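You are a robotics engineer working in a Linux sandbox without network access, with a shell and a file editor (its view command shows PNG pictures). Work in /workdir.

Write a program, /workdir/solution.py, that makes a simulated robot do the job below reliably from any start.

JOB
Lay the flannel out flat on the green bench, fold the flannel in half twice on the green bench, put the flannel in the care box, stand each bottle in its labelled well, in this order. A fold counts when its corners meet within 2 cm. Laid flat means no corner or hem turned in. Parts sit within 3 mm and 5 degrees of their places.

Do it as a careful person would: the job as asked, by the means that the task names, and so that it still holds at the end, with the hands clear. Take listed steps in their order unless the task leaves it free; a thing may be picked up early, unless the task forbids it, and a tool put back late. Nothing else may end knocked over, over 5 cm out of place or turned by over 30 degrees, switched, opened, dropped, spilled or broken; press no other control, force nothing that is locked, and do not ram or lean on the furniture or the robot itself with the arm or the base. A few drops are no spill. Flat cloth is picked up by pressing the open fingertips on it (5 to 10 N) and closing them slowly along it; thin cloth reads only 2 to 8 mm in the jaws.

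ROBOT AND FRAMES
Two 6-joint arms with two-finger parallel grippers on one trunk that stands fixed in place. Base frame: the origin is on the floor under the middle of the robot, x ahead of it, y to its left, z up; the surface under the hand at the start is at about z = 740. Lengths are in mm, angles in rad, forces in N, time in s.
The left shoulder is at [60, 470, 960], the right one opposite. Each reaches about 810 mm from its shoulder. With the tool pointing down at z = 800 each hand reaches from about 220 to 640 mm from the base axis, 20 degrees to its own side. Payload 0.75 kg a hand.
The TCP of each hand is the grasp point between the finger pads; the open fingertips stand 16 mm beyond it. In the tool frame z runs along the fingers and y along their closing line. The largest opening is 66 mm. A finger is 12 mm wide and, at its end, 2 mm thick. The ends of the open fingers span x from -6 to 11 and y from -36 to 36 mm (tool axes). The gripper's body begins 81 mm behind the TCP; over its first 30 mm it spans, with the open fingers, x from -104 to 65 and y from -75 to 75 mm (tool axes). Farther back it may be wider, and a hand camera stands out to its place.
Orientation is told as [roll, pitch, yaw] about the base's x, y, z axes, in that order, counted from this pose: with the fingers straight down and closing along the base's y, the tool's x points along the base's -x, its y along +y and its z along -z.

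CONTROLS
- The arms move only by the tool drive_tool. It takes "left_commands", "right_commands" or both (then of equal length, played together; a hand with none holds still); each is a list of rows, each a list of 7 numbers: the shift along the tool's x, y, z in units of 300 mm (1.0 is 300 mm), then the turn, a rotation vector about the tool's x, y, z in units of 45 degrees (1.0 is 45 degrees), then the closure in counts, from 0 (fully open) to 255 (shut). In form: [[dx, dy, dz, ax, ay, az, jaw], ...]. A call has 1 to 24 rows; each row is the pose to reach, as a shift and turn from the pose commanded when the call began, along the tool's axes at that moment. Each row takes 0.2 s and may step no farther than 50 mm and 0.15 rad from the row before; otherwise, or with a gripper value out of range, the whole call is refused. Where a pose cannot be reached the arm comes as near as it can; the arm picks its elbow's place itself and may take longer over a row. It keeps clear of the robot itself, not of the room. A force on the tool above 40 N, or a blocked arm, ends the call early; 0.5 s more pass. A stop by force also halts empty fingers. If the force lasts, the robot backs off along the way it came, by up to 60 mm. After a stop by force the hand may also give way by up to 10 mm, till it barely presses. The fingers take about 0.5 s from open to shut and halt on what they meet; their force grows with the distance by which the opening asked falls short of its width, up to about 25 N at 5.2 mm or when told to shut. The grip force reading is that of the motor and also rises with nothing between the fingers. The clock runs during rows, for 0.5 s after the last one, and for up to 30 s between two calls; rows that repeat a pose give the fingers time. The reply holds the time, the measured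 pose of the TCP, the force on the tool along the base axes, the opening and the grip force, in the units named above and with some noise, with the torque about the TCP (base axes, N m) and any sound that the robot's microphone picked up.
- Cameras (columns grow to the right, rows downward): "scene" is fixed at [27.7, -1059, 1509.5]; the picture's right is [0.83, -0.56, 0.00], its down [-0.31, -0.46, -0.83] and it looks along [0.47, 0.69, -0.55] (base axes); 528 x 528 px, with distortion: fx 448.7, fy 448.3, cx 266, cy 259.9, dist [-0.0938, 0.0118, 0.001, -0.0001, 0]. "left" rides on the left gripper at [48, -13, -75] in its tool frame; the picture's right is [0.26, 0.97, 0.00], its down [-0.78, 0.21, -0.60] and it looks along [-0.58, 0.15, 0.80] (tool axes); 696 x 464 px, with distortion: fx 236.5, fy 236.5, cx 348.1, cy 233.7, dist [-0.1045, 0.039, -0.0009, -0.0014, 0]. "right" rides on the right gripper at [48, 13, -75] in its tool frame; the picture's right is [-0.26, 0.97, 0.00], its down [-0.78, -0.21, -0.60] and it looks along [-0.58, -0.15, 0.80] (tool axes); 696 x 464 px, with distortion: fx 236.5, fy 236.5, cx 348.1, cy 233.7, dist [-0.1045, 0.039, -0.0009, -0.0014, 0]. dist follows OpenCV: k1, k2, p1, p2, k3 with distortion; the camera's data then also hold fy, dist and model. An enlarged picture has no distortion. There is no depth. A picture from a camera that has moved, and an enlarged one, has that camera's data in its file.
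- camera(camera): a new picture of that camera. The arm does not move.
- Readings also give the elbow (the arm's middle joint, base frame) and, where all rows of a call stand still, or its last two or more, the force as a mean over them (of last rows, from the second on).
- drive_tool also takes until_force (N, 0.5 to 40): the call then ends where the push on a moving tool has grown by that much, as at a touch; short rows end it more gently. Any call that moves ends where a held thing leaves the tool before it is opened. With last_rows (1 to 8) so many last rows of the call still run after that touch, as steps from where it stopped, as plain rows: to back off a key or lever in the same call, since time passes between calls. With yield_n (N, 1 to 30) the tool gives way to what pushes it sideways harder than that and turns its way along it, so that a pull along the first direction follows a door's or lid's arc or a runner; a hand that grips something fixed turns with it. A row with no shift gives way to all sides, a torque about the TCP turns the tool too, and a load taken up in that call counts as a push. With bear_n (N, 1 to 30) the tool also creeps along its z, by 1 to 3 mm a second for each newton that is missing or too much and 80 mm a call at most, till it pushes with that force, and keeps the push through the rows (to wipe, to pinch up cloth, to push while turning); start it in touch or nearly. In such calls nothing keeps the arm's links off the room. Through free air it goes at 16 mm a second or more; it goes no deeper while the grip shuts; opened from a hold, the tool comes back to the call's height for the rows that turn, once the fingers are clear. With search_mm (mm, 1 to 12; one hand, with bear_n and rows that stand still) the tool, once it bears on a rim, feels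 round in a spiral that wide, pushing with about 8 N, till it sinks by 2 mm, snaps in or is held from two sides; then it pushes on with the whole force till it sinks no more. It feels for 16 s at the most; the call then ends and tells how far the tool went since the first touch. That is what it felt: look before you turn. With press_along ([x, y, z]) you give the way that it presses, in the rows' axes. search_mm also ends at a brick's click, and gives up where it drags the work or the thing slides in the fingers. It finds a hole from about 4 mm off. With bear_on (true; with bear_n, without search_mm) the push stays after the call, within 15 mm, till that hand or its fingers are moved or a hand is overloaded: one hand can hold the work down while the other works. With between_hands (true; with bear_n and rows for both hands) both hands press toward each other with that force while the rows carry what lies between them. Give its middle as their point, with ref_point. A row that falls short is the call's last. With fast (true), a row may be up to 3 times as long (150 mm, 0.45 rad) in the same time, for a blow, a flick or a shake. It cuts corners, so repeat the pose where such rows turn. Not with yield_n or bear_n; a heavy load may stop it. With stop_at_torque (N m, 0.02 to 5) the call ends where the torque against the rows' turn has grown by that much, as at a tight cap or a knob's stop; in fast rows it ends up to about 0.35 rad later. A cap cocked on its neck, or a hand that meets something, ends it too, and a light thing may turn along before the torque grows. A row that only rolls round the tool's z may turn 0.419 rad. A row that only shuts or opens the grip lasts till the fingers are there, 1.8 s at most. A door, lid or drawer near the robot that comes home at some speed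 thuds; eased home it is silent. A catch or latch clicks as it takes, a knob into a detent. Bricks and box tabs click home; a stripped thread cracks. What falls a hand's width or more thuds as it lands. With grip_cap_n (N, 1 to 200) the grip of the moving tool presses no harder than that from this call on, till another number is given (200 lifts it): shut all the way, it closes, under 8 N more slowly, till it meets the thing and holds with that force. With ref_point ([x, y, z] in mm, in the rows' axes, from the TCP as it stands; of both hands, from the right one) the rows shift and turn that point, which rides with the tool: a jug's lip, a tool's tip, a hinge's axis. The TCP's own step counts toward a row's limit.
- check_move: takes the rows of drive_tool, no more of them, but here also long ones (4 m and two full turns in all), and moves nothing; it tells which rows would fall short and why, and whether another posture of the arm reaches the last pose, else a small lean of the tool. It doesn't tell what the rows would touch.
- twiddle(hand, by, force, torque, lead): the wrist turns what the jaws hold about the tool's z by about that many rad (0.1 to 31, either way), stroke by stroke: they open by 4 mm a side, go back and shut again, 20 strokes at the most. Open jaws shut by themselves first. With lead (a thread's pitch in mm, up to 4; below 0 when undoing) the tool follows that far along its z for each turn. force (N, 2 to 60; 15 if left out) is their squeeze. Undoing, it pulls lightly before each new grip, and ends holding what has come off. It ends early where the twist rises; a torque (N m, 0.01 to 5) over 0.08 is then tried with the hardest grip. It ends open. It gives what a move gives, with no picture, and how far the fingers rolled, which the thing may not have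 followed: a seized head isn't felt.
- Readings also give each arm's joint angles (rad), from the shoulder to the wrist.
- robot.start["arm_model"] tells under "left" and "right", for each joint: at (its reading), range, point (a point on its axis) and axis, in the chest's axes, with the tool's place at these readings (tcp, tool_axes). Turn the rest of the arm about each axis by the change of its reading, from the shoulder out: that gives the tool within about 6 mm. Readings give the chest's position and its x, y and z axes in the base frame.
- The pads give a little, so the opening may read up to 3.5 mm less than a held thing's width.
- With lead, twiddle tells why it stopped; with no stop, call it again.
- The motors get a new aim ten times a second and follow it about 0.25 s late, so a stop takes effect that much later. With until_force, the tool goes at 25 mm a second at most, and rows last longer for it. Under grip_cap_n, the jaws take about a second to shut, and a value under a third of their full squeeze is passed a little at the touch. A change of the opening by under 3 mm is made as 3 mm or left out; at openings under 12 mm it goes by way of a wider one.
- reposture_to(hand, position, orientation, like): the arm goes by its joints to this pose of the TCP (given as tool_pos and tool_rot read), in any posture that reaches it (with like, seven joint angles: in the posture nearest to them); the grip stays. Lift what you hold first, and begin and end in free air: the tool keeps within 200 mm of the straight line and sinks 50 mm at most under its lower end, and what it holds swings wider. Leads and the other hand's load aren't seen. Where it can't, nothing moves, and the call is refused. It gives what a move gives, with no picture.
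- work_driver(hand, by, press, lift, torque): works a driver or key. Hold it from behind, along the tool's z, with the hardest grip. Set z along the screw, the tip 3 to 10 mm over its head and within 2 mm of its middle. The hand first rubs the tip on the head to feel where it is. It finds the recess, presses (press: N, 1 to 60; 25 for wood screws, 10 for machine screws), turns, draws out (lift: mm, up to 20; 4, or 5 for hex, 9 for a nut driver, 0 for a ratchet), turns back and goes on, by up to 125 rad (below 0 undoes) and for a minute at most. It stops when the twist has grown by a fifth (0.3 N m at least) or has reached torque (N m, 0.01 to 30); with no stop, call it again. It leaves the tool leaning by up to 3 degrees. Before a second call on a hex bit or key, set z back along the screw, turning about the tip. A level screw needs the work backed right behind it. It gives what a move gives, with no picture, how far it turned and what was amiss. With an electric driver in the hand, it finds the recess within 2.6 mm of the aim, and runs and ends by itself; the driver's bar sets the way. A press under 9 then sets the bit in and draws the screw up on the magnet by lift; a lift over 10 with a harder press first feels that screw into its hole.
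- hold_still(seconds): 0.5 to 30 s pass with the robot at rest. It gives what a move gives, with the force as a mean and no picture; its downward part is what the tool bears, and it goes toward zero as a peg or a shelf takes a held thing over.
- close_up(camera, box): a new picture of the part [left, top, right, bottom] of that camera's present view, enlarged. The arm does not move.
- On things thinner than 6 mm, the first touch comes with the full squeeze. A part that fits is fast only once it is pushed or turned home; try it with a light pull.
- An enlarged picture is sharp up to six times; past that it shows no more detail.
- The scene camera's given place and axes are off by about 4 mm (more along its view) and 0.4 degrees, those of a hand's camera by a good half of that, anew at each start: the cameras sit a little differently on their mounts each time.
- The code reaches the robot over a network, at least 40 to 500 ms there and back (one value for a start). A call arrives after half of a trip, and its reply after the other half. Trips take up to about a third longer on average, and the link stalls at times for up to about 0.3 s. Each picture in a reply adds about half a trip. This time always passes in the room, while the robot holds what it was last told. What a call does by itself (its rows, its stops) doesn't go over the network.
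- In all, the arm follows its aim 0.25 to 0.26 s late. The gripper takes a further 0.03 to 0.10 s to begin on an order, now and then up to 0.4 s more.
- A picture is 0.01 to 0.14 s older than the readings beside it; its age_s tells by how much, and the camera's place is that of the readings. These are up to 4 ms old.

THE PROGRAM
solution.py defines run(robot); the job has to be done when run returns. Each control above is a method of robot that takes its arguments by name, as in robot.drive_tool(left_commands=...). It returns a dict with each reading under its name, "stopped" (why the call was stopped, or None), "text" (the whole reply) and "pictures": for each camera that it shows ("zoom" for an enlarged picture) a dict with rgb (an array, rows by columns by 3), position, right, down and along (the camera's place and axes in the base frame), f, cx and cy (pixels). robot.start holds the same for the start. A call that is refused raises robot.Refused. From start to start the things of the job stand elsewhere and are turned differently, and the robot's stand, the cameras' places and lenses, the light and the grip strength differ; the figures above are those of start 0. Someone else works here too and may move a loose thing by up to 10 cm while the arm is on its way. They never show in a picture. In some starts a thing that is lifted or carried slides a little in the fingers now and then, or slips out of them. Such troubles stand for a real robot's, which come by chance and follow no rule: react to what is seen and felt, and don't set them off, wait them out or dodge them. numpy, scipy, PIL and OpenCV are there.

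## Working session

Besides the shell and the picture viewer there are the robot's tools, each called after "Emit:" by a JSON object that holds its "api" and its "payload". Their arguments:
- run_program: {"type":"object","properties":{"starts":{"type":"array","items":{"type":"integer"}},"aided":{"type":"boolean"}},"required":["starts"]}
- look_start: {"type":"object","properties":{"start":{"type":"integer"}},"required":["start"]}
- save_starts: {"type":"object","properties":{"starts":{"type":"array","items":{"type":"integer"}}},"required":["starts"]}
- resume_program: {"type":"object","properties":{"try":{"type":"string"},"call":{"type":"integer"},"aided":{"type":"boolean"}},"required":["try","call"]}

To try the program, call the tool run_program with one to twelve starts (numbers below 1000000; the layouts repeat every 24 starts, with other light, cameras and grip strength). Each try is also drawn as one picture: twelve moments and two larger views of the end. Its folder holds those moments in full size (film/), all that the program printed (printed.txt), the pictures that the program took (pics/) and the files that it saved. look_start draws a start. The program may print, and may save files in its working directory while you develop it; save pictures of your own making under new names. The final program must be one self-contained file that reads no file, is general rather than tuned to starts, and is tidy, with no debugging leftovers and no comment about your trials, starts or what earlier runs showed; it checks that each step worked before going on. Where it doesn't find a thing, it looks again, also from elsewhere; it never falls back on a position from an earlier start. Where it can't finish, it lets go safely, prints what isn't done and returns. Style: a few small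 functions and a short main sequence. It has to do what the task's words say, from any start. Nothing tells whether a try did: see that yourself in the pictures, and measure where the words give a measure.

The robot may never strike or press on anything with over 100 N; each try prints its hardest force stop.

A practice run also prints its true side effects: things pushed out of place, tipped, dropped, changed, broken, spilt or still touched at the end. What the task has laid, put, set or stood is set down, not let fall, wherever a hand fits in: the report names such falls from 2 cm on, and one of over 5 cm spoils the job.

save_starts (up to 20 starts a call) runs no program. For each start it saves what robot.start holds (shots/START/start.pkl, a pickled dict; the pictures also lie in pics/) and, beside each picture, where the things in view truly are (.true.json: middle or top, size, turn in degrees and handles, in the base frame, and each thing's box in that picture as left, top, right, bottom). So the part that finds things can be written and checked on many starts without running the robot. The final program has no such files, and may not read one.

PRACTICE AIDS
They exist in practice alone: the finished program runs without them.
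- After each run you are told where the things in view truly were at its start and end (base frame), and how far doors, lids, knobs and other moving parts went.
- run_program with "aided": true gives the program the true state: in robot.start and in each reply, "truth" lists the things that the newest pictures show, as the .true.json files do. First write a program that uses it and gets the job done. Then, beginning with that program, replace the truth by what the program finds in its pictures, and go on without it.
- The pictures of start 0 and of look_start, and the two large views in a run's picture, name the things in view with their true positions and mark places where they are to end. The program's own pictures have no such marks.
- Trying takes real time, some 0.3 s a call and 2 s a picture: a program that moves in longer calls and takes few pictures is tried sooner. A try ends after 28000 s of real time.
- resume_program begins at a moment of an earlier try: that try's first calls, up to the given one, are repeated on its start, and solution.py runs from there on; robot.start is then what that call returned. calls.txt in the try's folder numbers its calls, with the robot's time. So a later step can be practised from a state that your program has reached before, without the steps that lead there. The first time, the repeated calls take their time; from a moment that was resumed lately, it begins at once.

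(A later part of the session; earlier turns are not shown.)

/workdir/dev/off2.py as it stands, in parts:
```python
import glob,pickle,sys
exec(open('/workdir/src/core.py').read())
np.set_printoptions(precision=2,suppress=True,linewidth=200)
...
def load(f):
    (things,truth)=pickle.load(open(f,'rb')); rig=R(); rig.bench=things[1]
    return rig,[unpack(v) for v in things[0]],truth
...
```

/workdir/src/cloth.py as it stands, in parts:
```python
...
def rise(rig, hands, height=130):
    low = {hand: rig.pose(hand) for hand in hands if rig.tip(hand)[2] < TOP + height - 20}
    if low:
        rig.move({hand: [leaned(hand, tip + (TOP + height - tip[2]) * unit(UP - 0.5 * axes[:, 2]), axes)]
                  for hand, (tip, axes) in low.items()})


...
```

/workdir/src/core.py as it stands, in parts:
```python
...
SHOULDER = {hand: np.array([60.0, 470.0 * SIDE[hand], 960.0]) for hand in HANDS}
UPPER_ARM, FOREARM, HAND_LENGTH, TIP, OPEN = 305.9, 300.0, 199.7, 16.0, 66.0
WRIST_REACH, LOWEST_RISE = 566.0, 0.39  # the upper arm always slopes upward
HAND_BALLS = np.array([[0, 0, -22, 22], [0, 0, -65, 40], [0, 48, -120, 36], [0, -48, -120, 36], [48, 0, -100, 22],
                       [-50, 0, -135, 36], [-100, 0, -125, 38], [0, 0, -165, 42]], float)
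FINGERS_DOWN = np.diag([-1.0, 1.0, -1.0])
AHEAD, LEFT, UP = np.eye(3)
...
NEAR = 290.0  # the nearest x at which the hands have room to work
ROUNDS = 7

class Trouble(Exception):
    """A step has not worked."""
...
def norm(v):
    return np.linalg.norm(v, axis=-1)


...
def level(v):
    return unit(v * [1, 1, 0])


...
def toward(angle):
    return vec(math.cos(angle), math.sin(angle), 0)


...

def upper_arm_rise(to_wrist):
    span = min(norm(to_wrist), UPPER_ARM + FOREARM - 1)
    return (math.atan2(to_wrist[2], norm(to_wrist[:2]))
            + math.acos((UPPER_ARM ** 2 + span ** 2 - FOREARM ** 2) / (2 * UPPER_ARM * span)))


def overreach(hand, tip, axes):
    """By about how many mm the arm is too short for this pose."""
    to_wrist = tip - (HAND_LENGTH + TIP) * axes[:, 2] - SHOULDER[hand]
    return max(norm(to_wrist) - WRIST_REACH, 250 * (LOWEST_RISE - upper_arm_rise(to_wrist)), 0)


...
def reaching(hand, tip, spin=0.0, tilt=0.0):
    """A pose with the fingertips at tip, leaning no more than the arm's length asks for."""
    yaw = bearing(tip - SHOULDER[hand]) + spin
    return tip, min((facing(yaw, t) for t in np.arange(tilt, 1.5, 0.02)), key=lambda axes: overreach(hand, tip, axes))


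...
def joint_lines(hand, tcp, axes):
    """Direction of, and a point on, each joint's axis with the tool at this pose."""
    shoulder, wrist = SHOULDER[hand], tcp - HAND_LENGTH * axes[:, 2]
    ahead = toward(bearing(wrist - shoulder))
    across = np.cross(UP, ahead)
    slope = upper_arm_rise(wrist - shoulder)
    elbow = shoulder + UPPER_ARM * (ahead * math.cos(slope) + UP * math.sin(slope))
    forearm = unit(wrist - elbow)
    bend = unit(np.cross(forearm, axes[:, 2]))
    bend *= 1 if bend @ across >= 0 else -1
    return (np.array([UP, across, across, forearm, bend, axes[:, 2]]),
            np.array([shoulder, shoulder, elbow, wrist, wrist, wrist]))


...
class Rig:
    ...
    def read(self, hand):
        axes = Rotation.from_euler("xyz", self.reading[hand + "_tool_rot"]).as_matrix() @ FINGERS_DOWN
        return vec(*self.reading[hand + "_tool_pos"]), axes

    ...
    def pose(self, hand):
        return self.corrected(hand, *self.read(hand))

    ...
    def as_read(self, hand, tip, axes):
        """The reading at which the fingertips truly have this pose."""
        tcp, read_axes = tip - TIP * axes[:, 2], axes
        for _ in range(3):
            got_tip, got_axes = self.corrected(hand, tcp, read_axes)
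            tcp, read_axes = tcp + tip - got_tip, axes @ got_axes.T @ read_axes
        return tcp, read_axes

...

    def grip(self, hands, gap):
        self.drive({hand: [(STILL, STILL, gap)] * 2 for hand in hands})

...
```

View /workdir/dev/m1.png

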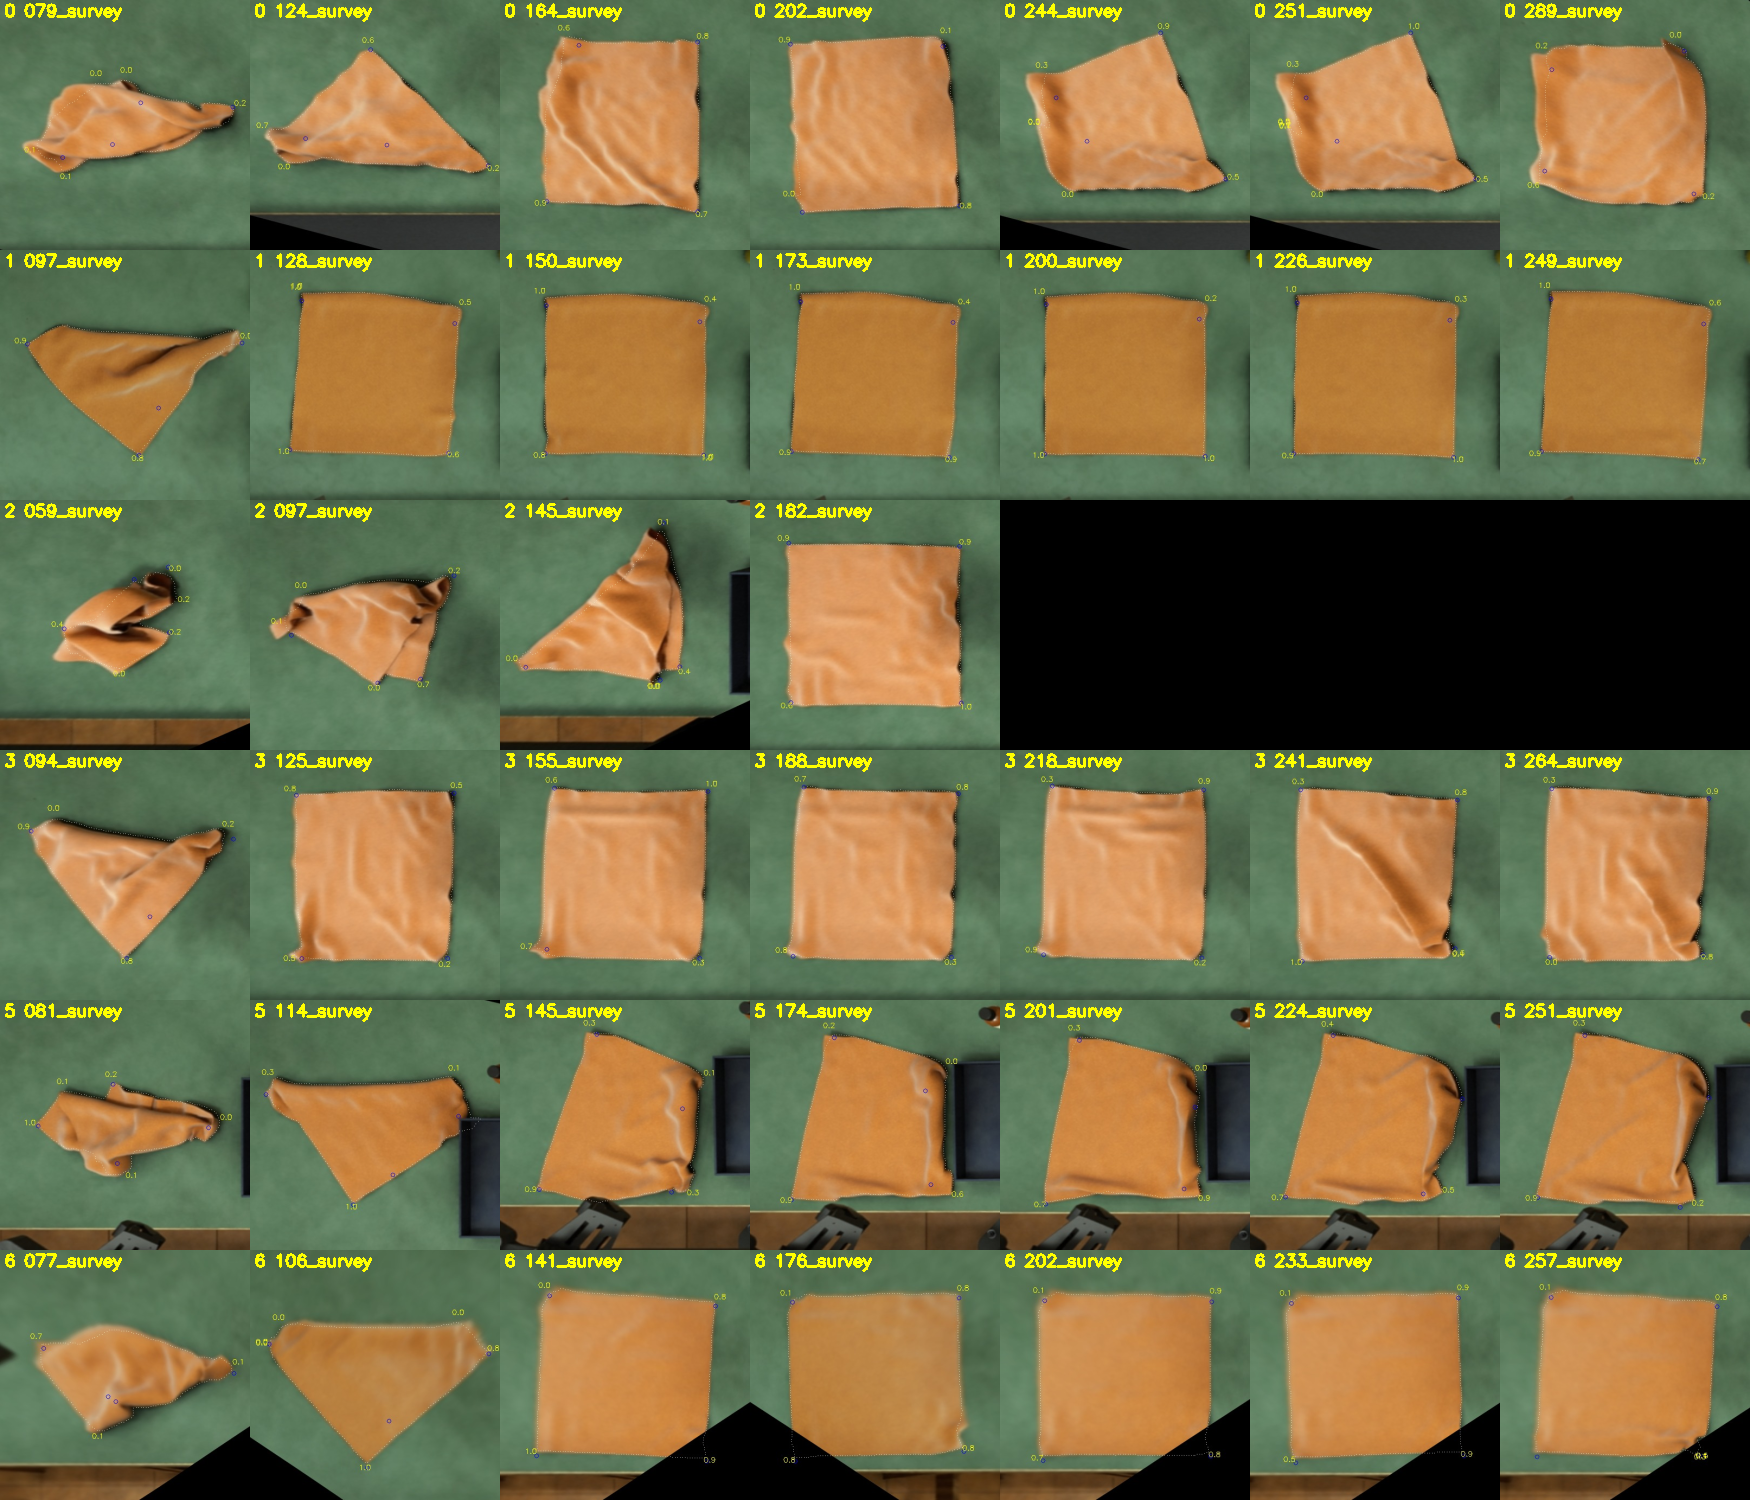

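View /workdir/dev/m0.png

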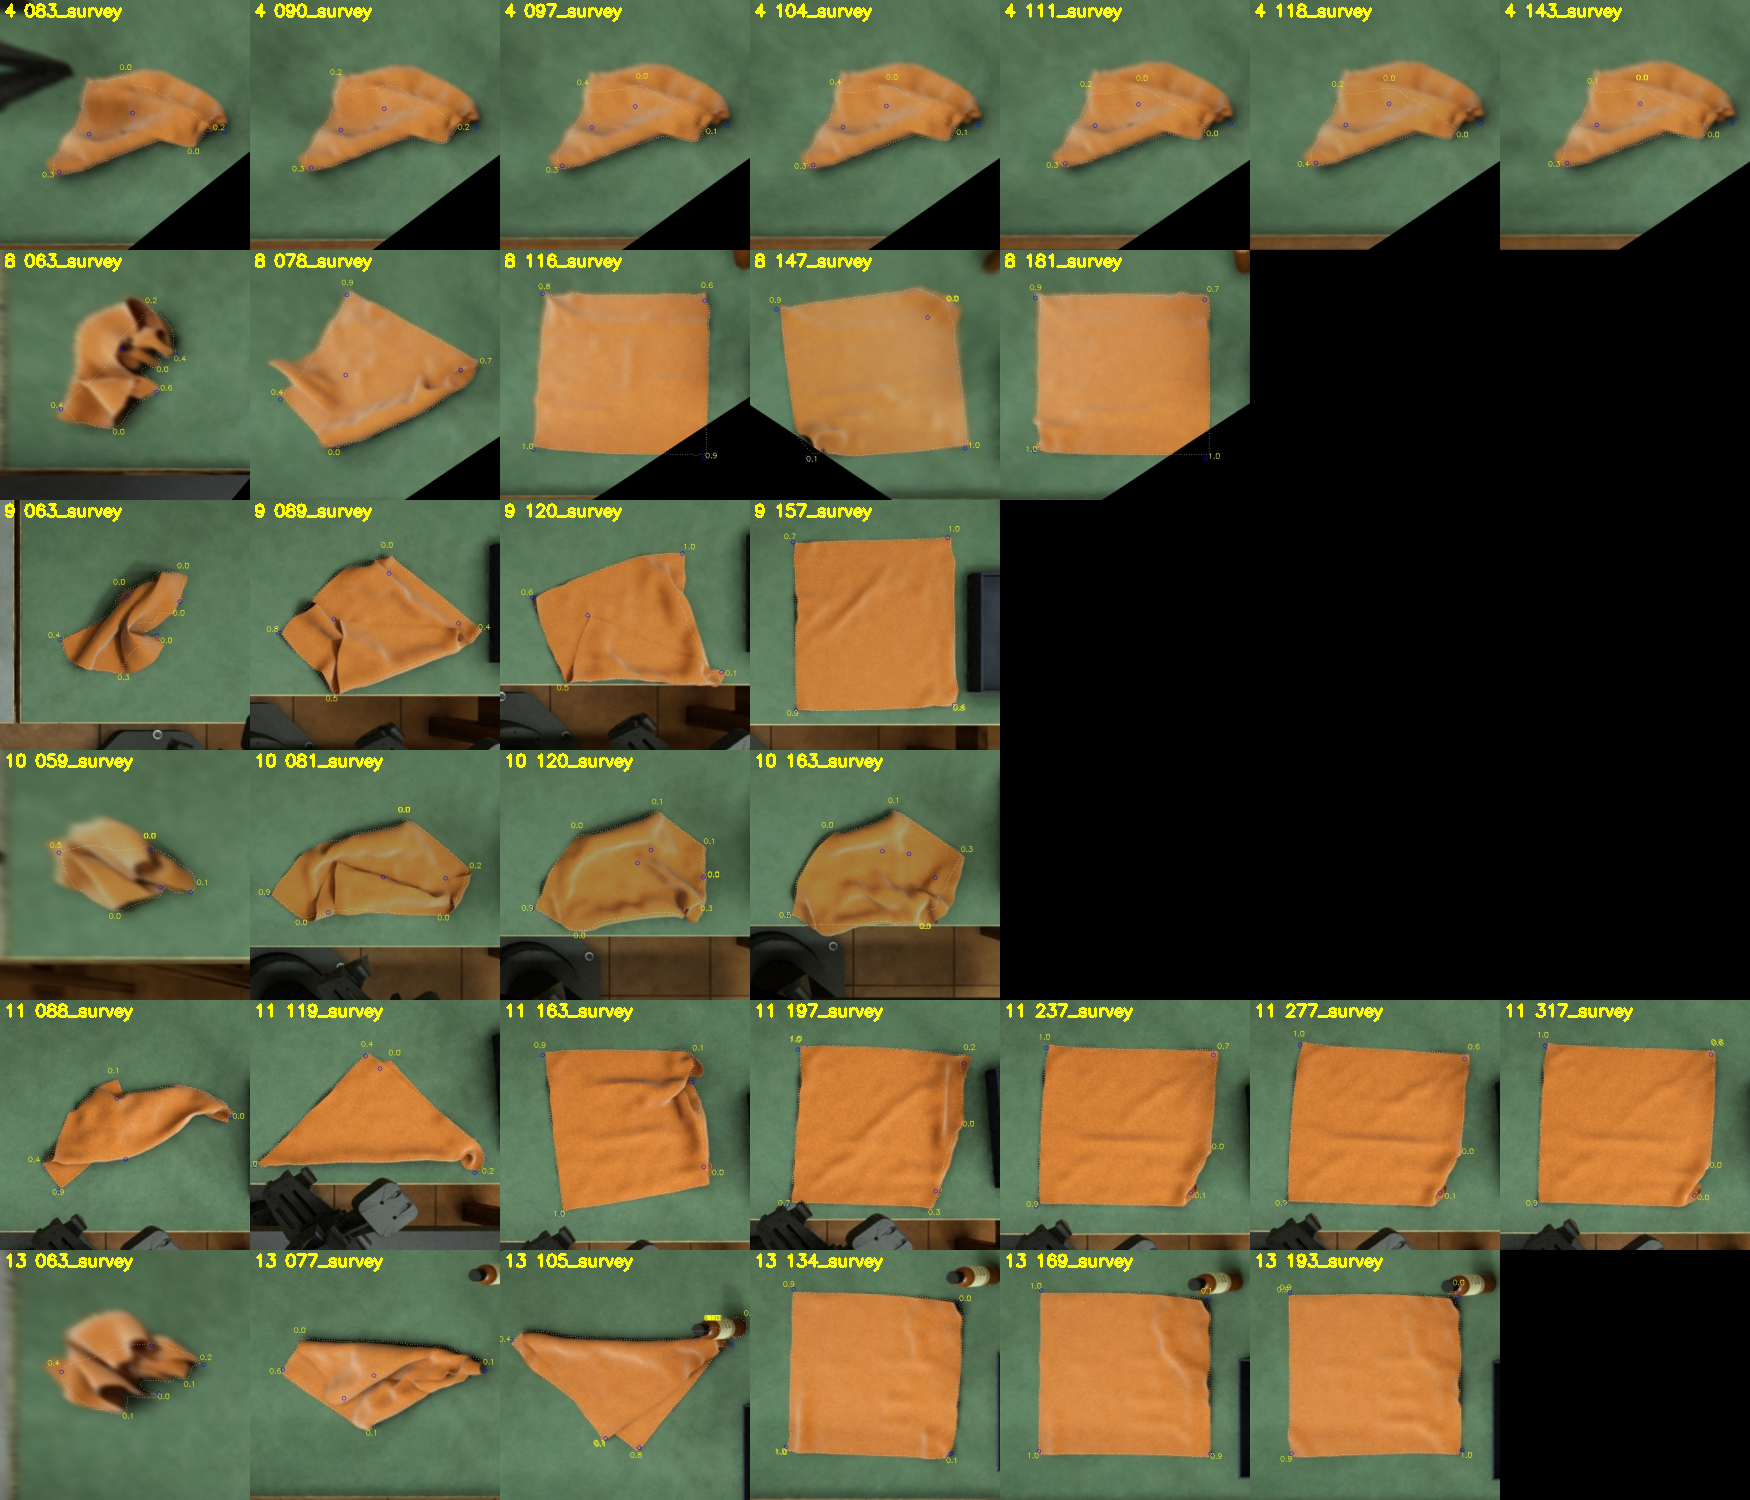

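```bash
cd /workdir && sed -n 3,16p runs/046_start4/log.txt | cut -c1-420; echo; sed -n 3,14p runs/046_start10/log.txt | cut -c1-420; grep -E "STOP|pinch|pair|stretch" runs/046_start10/log.txt | tail -22 | cut -c1-200; sed -n 66,72p runs/046_start4/calls.txt | cut -c1-200
```

```text
[59 t=77 r=66] survey area 22124 sides [142. 183. 112. 227.] miss [19.  4. 14. 14.] bulk [0.09, 0.26, 0.0, 0.01] [[501, 184, 741], [438, 103, 741], [414, 166, 742], [473, 348, 742]] open 0.24 top 812.0
[59 t=77 r=66] pair None
[68 t=92 r=96] pinch True 38 [('l', [460.0, 329.0], 2.3, 'd', 7)]
[68 t=92 r=96] trail left
[70 t=102 r=145] TEXT left hand out of reach, approached as far as the arm can: row 22 (row 22: the arm can't take that pose from this posture; short by 6.0 mm and 0.017 rad) | left joints allow a turn about the tool's z of: [4.014, -2.793]
[80 t=134 r=224] TEXT left hand out of reach, approached as far as the arm can: row 2 (row 2: joint 4, 6 at its end (1 is at the shoulder); short by 10.0 mm and 0.035 rad) | left joints allow a turn about the tool's z of: [6.109, 0.0] | right joints allow a turn about the tool's z 
[83 t=134 r=227] survey area 28188 sides [166.  67. 206. 319.] miss [ 5.  9.  2. 24.] bulk [0.53, 0.23, 0.01, 0.04] [[440, 25, 741], [331, 160, 748], [401, 105, 748], [405, -145, 778]] open 0.38 top 778.0
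[83 t=134 r=228] pair [([331.0, 170.0], 'true', 0.0), ([409.0, -121.0], 'no', 0.0)]
[84 t=136 r=229] TEXT left hand out of reach, approached as far as the arm can: row 1 (row 1: joint 4, 6 at its end (1 is at the shoulder); short by 13.0 mm and 0.105 rad) | left joints allow a turn about the tool's z of: [6.109, 0.0]
[85 t=136 r=229] TROUBLE the flannel is no longer where it was
[85 t=136 r=229] put_down [65.8, 66.0]
[87 t=140 r=232] TEXT left hand out of reach, approached as far as the arm can: row 3 (row 3: joint 4, 6 at its end (1 is at the shoulder); short by 30.0 mm and 0.035 rad) | left joints allow a turn about the tool's z of: [6.109, 0.0] | right joints allow a turn about the tool's z 
[90 t=140 r=234] survey area 24912 sides [125. 101. 180. 311.] miss [ 4.  3.  8. 28.] bulk [0.52, 0.55, 0.15, 0.03] [[440, 25, 741], [331, 160, 748], [401, 105, 748], [405, -145, 778]] open 0.38 top 778.0
[90 t=140 r=235] pair [([332.0, 171.0], 'true', 0.0), ([401.0, -108.0], 'no', 0.0)]

[59 t=74 r=69] survey area 20617 sides [ 78. 218. 145. 216.] miss [ 5. 13. 15. 37.] bulk [0.11, 0.57, 0.07, 0.0] [[498, 197, 741], [421, 123, 741], [430, 179, 741], [494, 366, 756]] open 0.24 top 811.0
[59 t=74 r=70] pair None
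[64 t=86 r=86] pinch True 38 [('l', [489.0, 339.0], 2.3, 'd', 4)]
[64 t=86 r=86] trail left
[78 t=116 r=186] TEXT left hand out of reach, approached as far as the arm can: row 7 (row 7: joint 6 at its end (1 is at the shoulder); short by 10.0 mm and 0.017 rad) | left joints allow a turn about the tool's z of: [0.0, -6.109] | right joints allow a turn about the tool's z of
[81 t=116 r=189] survey area 45058 sides [231. 361. 139. 349.] miss [ 14. 130.   6.  31.] bulk [0.06, 0.0, 0.02, 0.0] [[428, -4, 741], [396, 208, 743], [363, 97, 759], [426, -119, 742]] open 0.51 top 772.0
[81 t=116 r=190] pair [([397.0, 201.0], 'true', 0.0), ([363.0, -113.0], 'no', 0.0)]
[84 t=122 r=194] TEXT left hand out of reach, approached as far as the arm can: row 2 (row 2: joint 4 at its end (1 is at the shoulder); short by 21.0 mm and 0.052 rad) | left joints allow a turn about the tool's z of: [0.524, -5.585]
[86 t=124 r=195] TEXT left hand out of reach, approached as far as the arm can: row 1 (row 1: joint 4 at its end (1 is at the shoulder); short by 3.0 mm and 0.07 rad) | left joints allow a turn about the tool's z of: [0.524, -5.585]
[88 t=126 r=196] TEXT left hand out of reach, approached as far as the arm can: row 1 (row 1: joint 4 at its end (1 is at the shoulder); short by 3.0 mm and 0.07 rad) | left joints allow a turn about the tool's z of: [0.524, -5.585]
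[90 t=128 r=197] TEXT left hand out of reach, approached as far as the arm can: row 1 (row 1: joint 4 at its end (1 is at the shoulder); short by 0.0 mm and 0.0 rad) | left joints allow a turn about the tool's z of: [0.0, 0.0]
[90 t=128 r=197] pinch False 38 [('l', [396.0, 177.0], 38.0, 'd', 31)]
[64 t=86 r=86] pinch True 38 [('l', [489.0, 339.0], 2.3, 'd', 4)]
[81 t=116 r=190] pair [([397.0, 201.0], 'true', 0.0), ([363.0, -113.0], 'no', 0.0)]
[90 t=128 r=197] pinch False 38 [('l', [396.0, 177.0], 38.0, 'd', 31)]
[101 t=143 r=219] pinch True 52 [('l', [396.0, 166.0], 2.5, 'd', 10)]
[106 t=160 r=269] pinch True 38 [('r', [375.0, -101.0], 3.2, 'd', 52)]
[107 t=161 r=273] stretch from 247
[110 t=164 r=282] stretched to 252 [2.5, 3.0] [8.2, -8.9, -6.0] [7.7, 8.4, -6.1]
[113 t=170 r=301] STOP stopped in row 12 (left hand): the force on the tool passed its limit at 62 N (the readings are from after the stop); the commande
[120 t=177 r=313] pair [([351.0, 174.0], 'true', 0.0), ([352.0, -129.0], 'no', 0.0)]
[129 t=189 r=323] pinch False 38 [('l', [354.0, 150.0], 38.0, 'd', 30)]
[140 t=206 r=346] pinch True 52 [('l', [358.0, 150.0], 2.3, 'd', 8)]
[149 t=220 r=385] pinch True 38 [('r', [339.0, -92.0], 3.4, 'd', 71)]
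[150 t=221 r=391] stretch from 215
[153 t=224 r=400] stretched to 226 [2.3, 3.2] [6.9, -8.1, -6.3] [6.7, 9.3, -6.5]
[156 t=231 r=419] STOP stopped in row 12 (left hand): the force on the tool passed its limit at 49 N (the readings are from after the stop); the commande
[163 t=238 r=432] pair [([321.0, 150.0], 'true', 0.0), ([432.0, -159.0], 'no', 0.0)]
[172 t=249 r=439] pinch False 38 [('l', [330.0, 126.0], 37.7, 'd', 34)]
[183 t=265 r=456] pinch True 52 [('l', [334.0, 121.0], 3.1, 'd', 3)]
[192 t=279 r=484] pinch True 38 [('r', [423.0, -137.0], 2.7, 'd', 37)]
[193 t=280 r=489] stretch from 243
[196 t=284 r=498] stretched to 256 [3.0, 2.3] [4.2, -9.6, -5.3] [9.2, 7.5, -5.2]
[199 t=290 r=517] STOP stopped in row 14 (right hand): the force on the tool passed its limit at 56 N (the readings are from after the stop); the command
66 85.8 s drive_tool
67 86.7 s drive_tool
68 92.2 s drive_tool
69 96.9 s drive_tool
70 102.1 s drive_tool
71 103.9 s drive_tool
72 105.0 s drive_tool
```

```bash
cd /workdir && python3 - <<'E'
import pickle,numpy as np
s=pickle.load(open('shots/0/start.pkl','rb'))
m=s['arm_model']['left']
for j in (m['joints'] if 'joints' in m else m): print(j)
E
cat dev/kin.py | head -40
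```

```text
at
range
point
axis
slides
tcp
tool_axes
from lib import *
def fk(model,q,chest=V(0,0,960)):
    p=np.array(model['tcp'],float); R=np.array(model['tool_axes']).T
    for i in range(6,-1,-1):
        if i==2: continue
        a=unit(model['axis'][i]); o=np.array(model['point'][i]); M=rv(a*(q[i]-model['at'][i]))
        p=o+M@(p-o); R=M@R
    return p+chest,R
def joints(model,q,chest=V(0,0,960)):
    "axes and points at q"
    A=[];O=[]; M=np.eye(3); t=np.zeros(3)
    for i in range(7):
        if i==2: continue
        a=unit(model['axis'][i]); o=np.array(model['point'][i])
        A.append(M@a); O.append(M@o+t+chest)
        N=rv(a*(q[i]-model['at'][i])); t=t+M@(o-N@o); M=M@N
    return np.array(A),np.array(O)
```

```bash
cd /workdir && for s in 0 6 3; do echo == $s; grep -E "survey|pair|pinch|stretched|put_down" runs/046_start$s/log.txt | sed -n '13,26p' | sed -E 's/\[\[.*\]\] open/ open/' | cut -c1-170; done; grep -h survey runs/046_start{1,8,9,13,2,11}/log.txt | sed -E 's/\[\[.*\]\] open/ open/' | awk '$6>80000' | cut -c1-150
```

```text
== 0
[142 t=217 r=466] pinch True 38 [('r', [478.0, 38.0], 3.1, 'd', 19)]
[146 t=224 r=487] stretched to 162 [2.4, 2.4] [12.9, -10.2, 4.4] [13.2, 11.3, 2.8]
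[164 t=255 r=541] survey area 82289 sides [303. 280. 293. 281.] miss [ 1.  2. 31.  3.] bulk [0.03, 0.0, 0.08, 0.01]  open 0.89 top 760.0
[164 t=255 r=542] pair [([324.0, 161.0], 'true', 0.0), ([304.0, -117.0], 'true', 0.0)]
[173 t=270 r=553] pinch True 38 [('l', [328.0, 137.0], 1.8, 'd', 4)]
[182 t=284 r=575] pinch True 38 [('r', [316.0, -96.0], 2.4, 'd', 6)]
[189 t=293 r=597] stretched to 243 [1.4, 2.4] [12.6, -12.0, 4.0] [13.8, 11.3, 4.3]
[202 t=318 r=632] survey area 91044 sides [314. 287. 307. 295.] miss [ 3. 11.  2.  5.] bulk [0.01, 0.08, 0.01, 0.02]  open 0.98 top 752.0
[202 t=318 r=632] pair [([301.0, 120.0], 'no', 0.0), ([292.0, -181.0], 'true', 0.0)]
[211 t=333 r=644] pinch False 38 [('l', [345.0, 93.0], 0.0, 'd', 48)]
[218 t=346 r=661] pinch True 52 [('l', [396.0, 83.0], 2.4, 'd', 109)]
[223 t=357 r=684] pinch True 38 [('r', [298.0, -157.0], 1.4, 'd', 10)]
[229 t=366 r=701] stretched to 255 [2.4, 1.4] [13.3, -11.9, 4.8] [12.2, 10.6, 2.0]
[244 t=392 r=737] survey area 68771 sides [306. 261. 196. 308.] miss [11.  5. 23. 15.] bulk [0.0, 0.0, 0.24, 0.0]  open 0.74 top 764.0
== 6
[127 t=213 r=352] pinch True 38 [('r', [543.0, -183.0], 4.0, 'd', 11)]
[133 t=222 r=371] stretched to 227 [2.8, 2.5] [14.4, -12.1, 4.2] [11.4, 12.6, 3.9]
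[141 t=240 r=409] survey area 92295 sides [289. 316. 296. 311.] miss [ 2.  3. 13.  2.] bulk [0.0, 0.0, 0.01, 0.0]  open 0.99 top 752.0
[141 t=240 r=410] pair [([299.0, 160.0], 'true', 0.0), ([284.0, -149.0], 'true', 0.0)]
[146 t=252 r=423] pinch False 38 [('l', [303.0, 139.0], 0.0, 'd', 20)]
[157 t=269 r=444] pinch True 52 [('l', [306.0, 127.0], 2.6, 'd', 20)]
[162 t=280 r=466] pinch True 38 [('r', [290.0, -123.0], 3.7, 'd', 8)]
[168 t=289 r=490] stretched to 242 [2.6, 2.2] [13.6, -12.6, 3.2] [13.1, 11.7, 4.1]
[176 t=307 r=521] survey area 92704 sides [296. 314. 295. 311.] miss [10.  3. 12.  3.] bulk [0.0, 0.0, 0.01, 0.0]  open 0.99 top 752.0
[176 t=307 r=521] pair [([282.0, 144.0], 'true', 0.0), ([300.0, -165.0], 'true', 0.0)]
[185 t=323 r=535] pinch True 38 [('l', [290.0, 123.0], 1.4, 'd', 10)]
[190 t=334 r=556] pinch True 38 [('r', [303.0, -138.0], 2.3, 'd', 9)]
[194 t=341 r=575] stretched to 239 [1.1, 2.3] [14.6, -11.4, 6.3] [14.3, 10.7, 4.1]
[202 t=359 r=607] survey area 92563 sides [293. 316. 295. 312.] miss [ 6.  3. 12.  2.] bulk [0.0, 0.0, 0.01, 0.0]  open 1.0 top 752.0
== 3
[131 t=197 r=389] pinch True 38 [('l', [580.0, 120.0], 2.2, 'd', 15)]
[140 t=211 r=418] pinch True 38 [('r', [591.0, -111.0], 2.0, 'd', 15)]
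[145 t=219 r=436] stretched to 224 [2.2, 1.9] [12.8, -10.7, 3.7] [13.2, 11.6, 3.3]
[155 t=239 r=475] survey area 90868 sides [312. 291. 304. 296.] miss [10.  3.  8.  8.] bulk [0.02, 0.0, 0.0, 0.05]  open 0.97 top 754.0
[155 t=239 r=476] pair [([597.0, 133.0], 'true', 0.5), ([592.0, -144.0], 'true', 0.5)]
[164 t=255 r=491] pinch True 38 [('l', [586.0, 114.0], 2.4, 'd', 20)]
[173 t=268 r=532] pinch True 38 [('r', [589.0, -120.0], 2.1, 'd', 14)]
[178 t=277 r=550] stretched to 227 [2.3, 2.1] [14.3, -10.7, 4.3] [9.3, 7.4, 2.7]
[188 t=298 r=589] survey area 91649 sides [310. 291. 311. 296.] miss [9. 4. 9. 9.] bulk [0.02, 0.01, 0.0, 0.0]  open 0.99 top 753.0
[188 t=298 r=590] pair [([598.0, 135.0], 'true', 0.5), ([586.0, -146.0], 'true', 0.45)]
[194 t=310 r=601] pinch True 38 [('l', [588.0, 115.0], 2.2, 'd', 18)]
[203 t=324 r=622] pinch True 38 [('r', [591.0, -117.0], 1.9, 'd', 11)]
[208 t=332 r=639] stretched to 214 [2.2, 1.9] [14.6, -12.8, 4.1] [14.3, 13.9, 4.8]
[218 t=353 r=675] survey area 91208 sides [304. 293. 310. 296.] miss [11.  8.  5.  9.] bulk [0.02, 0.0, 0.0, 0.0]  open 0.98 top 752.0
[128 t=180 r=380] survey area 84861 sides [284. 289. 299. 292.] miss [ 6. 11.  9.  2.] bulk [0.0, 0.02, 0.0, 0.0]  open 0.92 top 756.0
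[150 t=225 r=465] survey area 85003 sides [288. 294. 292. 292.] miss [ 2. 15.  7.  1.] bulk [0.0, 0.03, 0.0, 0.0]  open 0.92 top 756.0
[173 t=271 r=558] survey area 86067 sides [289. 290. 297. 296.] miss [ 8. 12.  7.  2.] bulk [0.0, 0.03, 0.0, 0.0]  open 0.93 top 756.0
[200 t=320 r=640] survey area 86476 sides [293. 292. 295. 295.] miss [ 2. 14.  6.  1.] bulk [0.0, 0.03, 0.0, 0.0]  open 0.92 top 756.0
[226 t=369 r=723] survey area 86517 sides [292. 293. 295. 294.] miss [ 2. 14.  7.  1.] bulk [0.0, 0.03, 0.0, 0.0]  open 0.92 top 756.0
[249 t=415 r=798] survey area 86134 sides [286. 292. 300. 293.] miss [ 4. 11.  7.  1.] bulk [0.0, 0.03, 0.0, 0.0]  open 0.92 top 756.0
[116 t=192 r=311] survey area 90279 sides [297. 303. 284. 316.] miss [5. 9. 5. 8.] bulk [0.0, 0.05, 0.0, 0.0]  open 0.98 top 755.0
[147 t=259 r=439] survey area 89453 sides [301. 313. 279. 314.] miss [ 7. 30.  3. 25.] bulk [0.0, 0.05, 0.0, 0.0]  open 0.96 top 759.0
[181 t=329 r=574] survey area 92437 sides [296. 313. 290. 316.] miss [5. 5. 3. 8.] bulk [0.0, 0.0, 0.0, 0.0]  open 1.0 top 754.0
[157 t=239 r=464] survey area 91642 sides [308. 292. 314. 294.] miss [3. 5. 4. 6.] bulk [0.01, 0.0, 0.01, 0.0]  open 0.98 top 749.0
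[134 t=227 r=416] survey area 91912 sides [294. 316. 296. 305.] miss [11. 14.  3.  3.] bulk [0.03, 0.18, 0.0, 0.0]  open 0.98 top 758.0
[169 t=292 r=535] survey area 93062 sides [295. 311. 296. 315.] miss [ 1. 14.  2.  1.] bulk [0.0, 0.32, 0.0, 0.0]  open 1.0 top 758.0
[193 t=341 r=607] survey area 93193 sides [289. 313. 298. 316.] miss [1. 6. 2. 4.] bulk [0.0, 0.26, 0.0, 0.0]  open 0.98 top 758.0
[182 t=324 r=655] survey area 92747 sides [294. 312. 294. 314.] miss [1. 6. 2. 4.] bulk [0.0, 0.0, 0.02, 0.0]  open 0.98 top 748.0
[197 t=327 r=629] survey area 83871 sides [290. 313. 292. 266.] miss [ 4. 13.  5.  1.] bulk [0.01, 0.2, 0.0, 0.03]  open 0.91 top 759.0
[237 t=392 r=727] survey area 88672 sides [287. 316. 288. 312.] miss [31.  2.  7.  3.] bulk [0.03, 0.05, 0.0, 0.0]  open 0.95 top 757.0
[277 t=456 r=814] survey area 88067 sides [281. 313. 290. 315.] miss [31.  1.  9.  2.] bulk [0.02, 0.07, 0.0, 0.0]  open 0.94 top 757.0
[317 t=520 r=902] survey area 90225 sides [288. 317. 290. 315.] miss [28.  4.  7.  2.] bulk [0.03, 0.04, 0.0, 0.01]  open 0.96 top 755.0
```

```bash
cd /workdir && python3 - <<'E'
p='src/core.py'; s=open(p).read()
s=s.replace('''def upper_arm_rise(to_wrist):
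    span = min(norm(to_wrist), UPPER_ARM + FOREARM - 1)
    return (math.atan2(to_wrist[2], norm(to_wrist[:2]))
            + math.acos((UPPER_ARM ** 2 + span ** 2 - FOREARM ** 2) / (2 * UPPER_ARM * span)))
''','''def arm_slopes(to_wrist):
    """The angles at which the upper arm and the forearm rise."""
    span, slope = min(norm(to_wrist), UPPER_ARM + FOREARM - 1), math.atan2(to_wrist[2], norm(to_wrist[:2]))
    return (slope + math.acos((UPPER_ARM ** 2 + span ** 2 - FOREARM ** 2) / (2 * UPPER_ARM * span)),
            slope - math.acos((FOREARM ** 2 + span ** 2 - UPPER_ARM ** 2) / (2 * FOREARM * span)))
''')
s=s.replace('''    """By about how many mm the arm is too short for this pose."""
    to_wrist = tip - (HAND_LENGTH + TIP) * axes[:, 2] - SHOULDER[hand]
    return max(norm(to_wrist) - WRIST_REACH, 250 * (LOWEST_RISE - upper_arm_rise(to_wrist)), 0)
''','''    """By about how many mm the arm is too short for this pose, if the wrist is to stay bent downward."""
    to_wrist = tip - (HAND_LENGTH + TIP) * axes[:, 2] - SHOULDER[hand]
    upper, fore = arm_slopes(to_wrist)
    bend = fore - math.atan2(axes[2, 2], axes[:, 2] @ level(to_wrist))
    return max(norm(to_wrist) - WRIST_REACH, 250 * (LOWEST_RISE - upper), 150 * (LEAST_BEND - bend), 0)
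''')
s=s.replace("slope = upper_arm_rise(wrist - shoulder)","slope = arm_slopes(wrist - shoulder)[0]")
s=s.replace('''WRIST_REACH, LOWEST_RISE = 566.0, 0.39  # the upper arm always slopes upward
''','''WRIST_REACH, LOWEST_RISE, LEAST_BEND = 566.0, 0.38, 0.15
''')
s=s.replace('''    def grip(self, hands, gap):''','''    def unwind(self, hand):
        """Turns a wrist that has flipped over back to its usual posture; the hand must be empty and in free air."""
        joints = self.reading[hand + "_joint angles"]
        if abs(joints[4]) > 1.9 or joints[5] < 0 or abs(joints[6]) > 2.9:
            tcp, axes = self.as_read(hand, *reaching(hand, SHOULDER[hand] + 350 * toward(joints[0]) * [1, -1, 0] + 80 * UP))
            try:
                self.reading = self.robot.reposture_to(
                    hand=hand, position=tcp.tolist(), like=[*joints[:4], 0.0, 1.5, 0.0],
                    orientation=Rotation.from_matrix(axes @ FINGERS_DOWN).as_euler("xyz").tolist())
            except self.robot.Refused as refusal:
                raise Trouble(f"the {hand} wrist cannot be turned back: {refusal}") from None

    def grip(self, hands, gap):''')
s=s.replace("ROUNDS = 7","ROUNDS = 11")
open(p,'w').write(s)
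E
python3 - <<'E'
import pickle,numpy as np
np.set_printoptions(precision=2,suppress=True)
s=pickle.load(open('/workdir/shots/0/start.pkl','rb'))
for h in ('left','right'):
    m=s['arm_model'][h]; print(h,np.array(m['range']).round(2).tolist(),np.array(m['axis']).round(2).tolist(), s[h+'_joint angles'], s[h+'_tool_pos'])
E
```

```text
left [[-3.05, 3.05], [-1.82, 1.22], [0.0, 0.0], [0.03, 3.11], [-3.05, 3.05], [-1.83, 2.2], [-3.05, 3.05]] [[0.0, 0.0, -1.0], [0.83, 0.56, 0.0], [0.0, 0.0, 0.0], [0.83, 0.56, 0.0], [-0.56, 0.83, -0.05], [0.83, 0.56, -0.0], [0.01, -0.01, 1.0]] [0.972, 0.59, 0.0, 0.93, 0.002, 1.639, 0.967] [348.7, 46.4, 991.4]
right [[-3.05, 3.05], [-1.82, 1.22], [0.0, 0.0], [0.03, 3.11], [-3.05, 3.05], [-1.83, 2.2], [-3.05, 3.05]] [[0.0, 0.0, 1.0], [-0.18, 0.98, 0.0], [0.0, 0.0, 0.0], [-0.18, 0.98, 0.0], [0.98, 0.18, 0.03], [-0.18, 0.98, -0.0], [-0.01, -0.0, -1.0]] [0.183, -0.079, 0.0, 1.62, 0.0, 1.614, 0.182] [387.3, -409.6, 1073.1]
```

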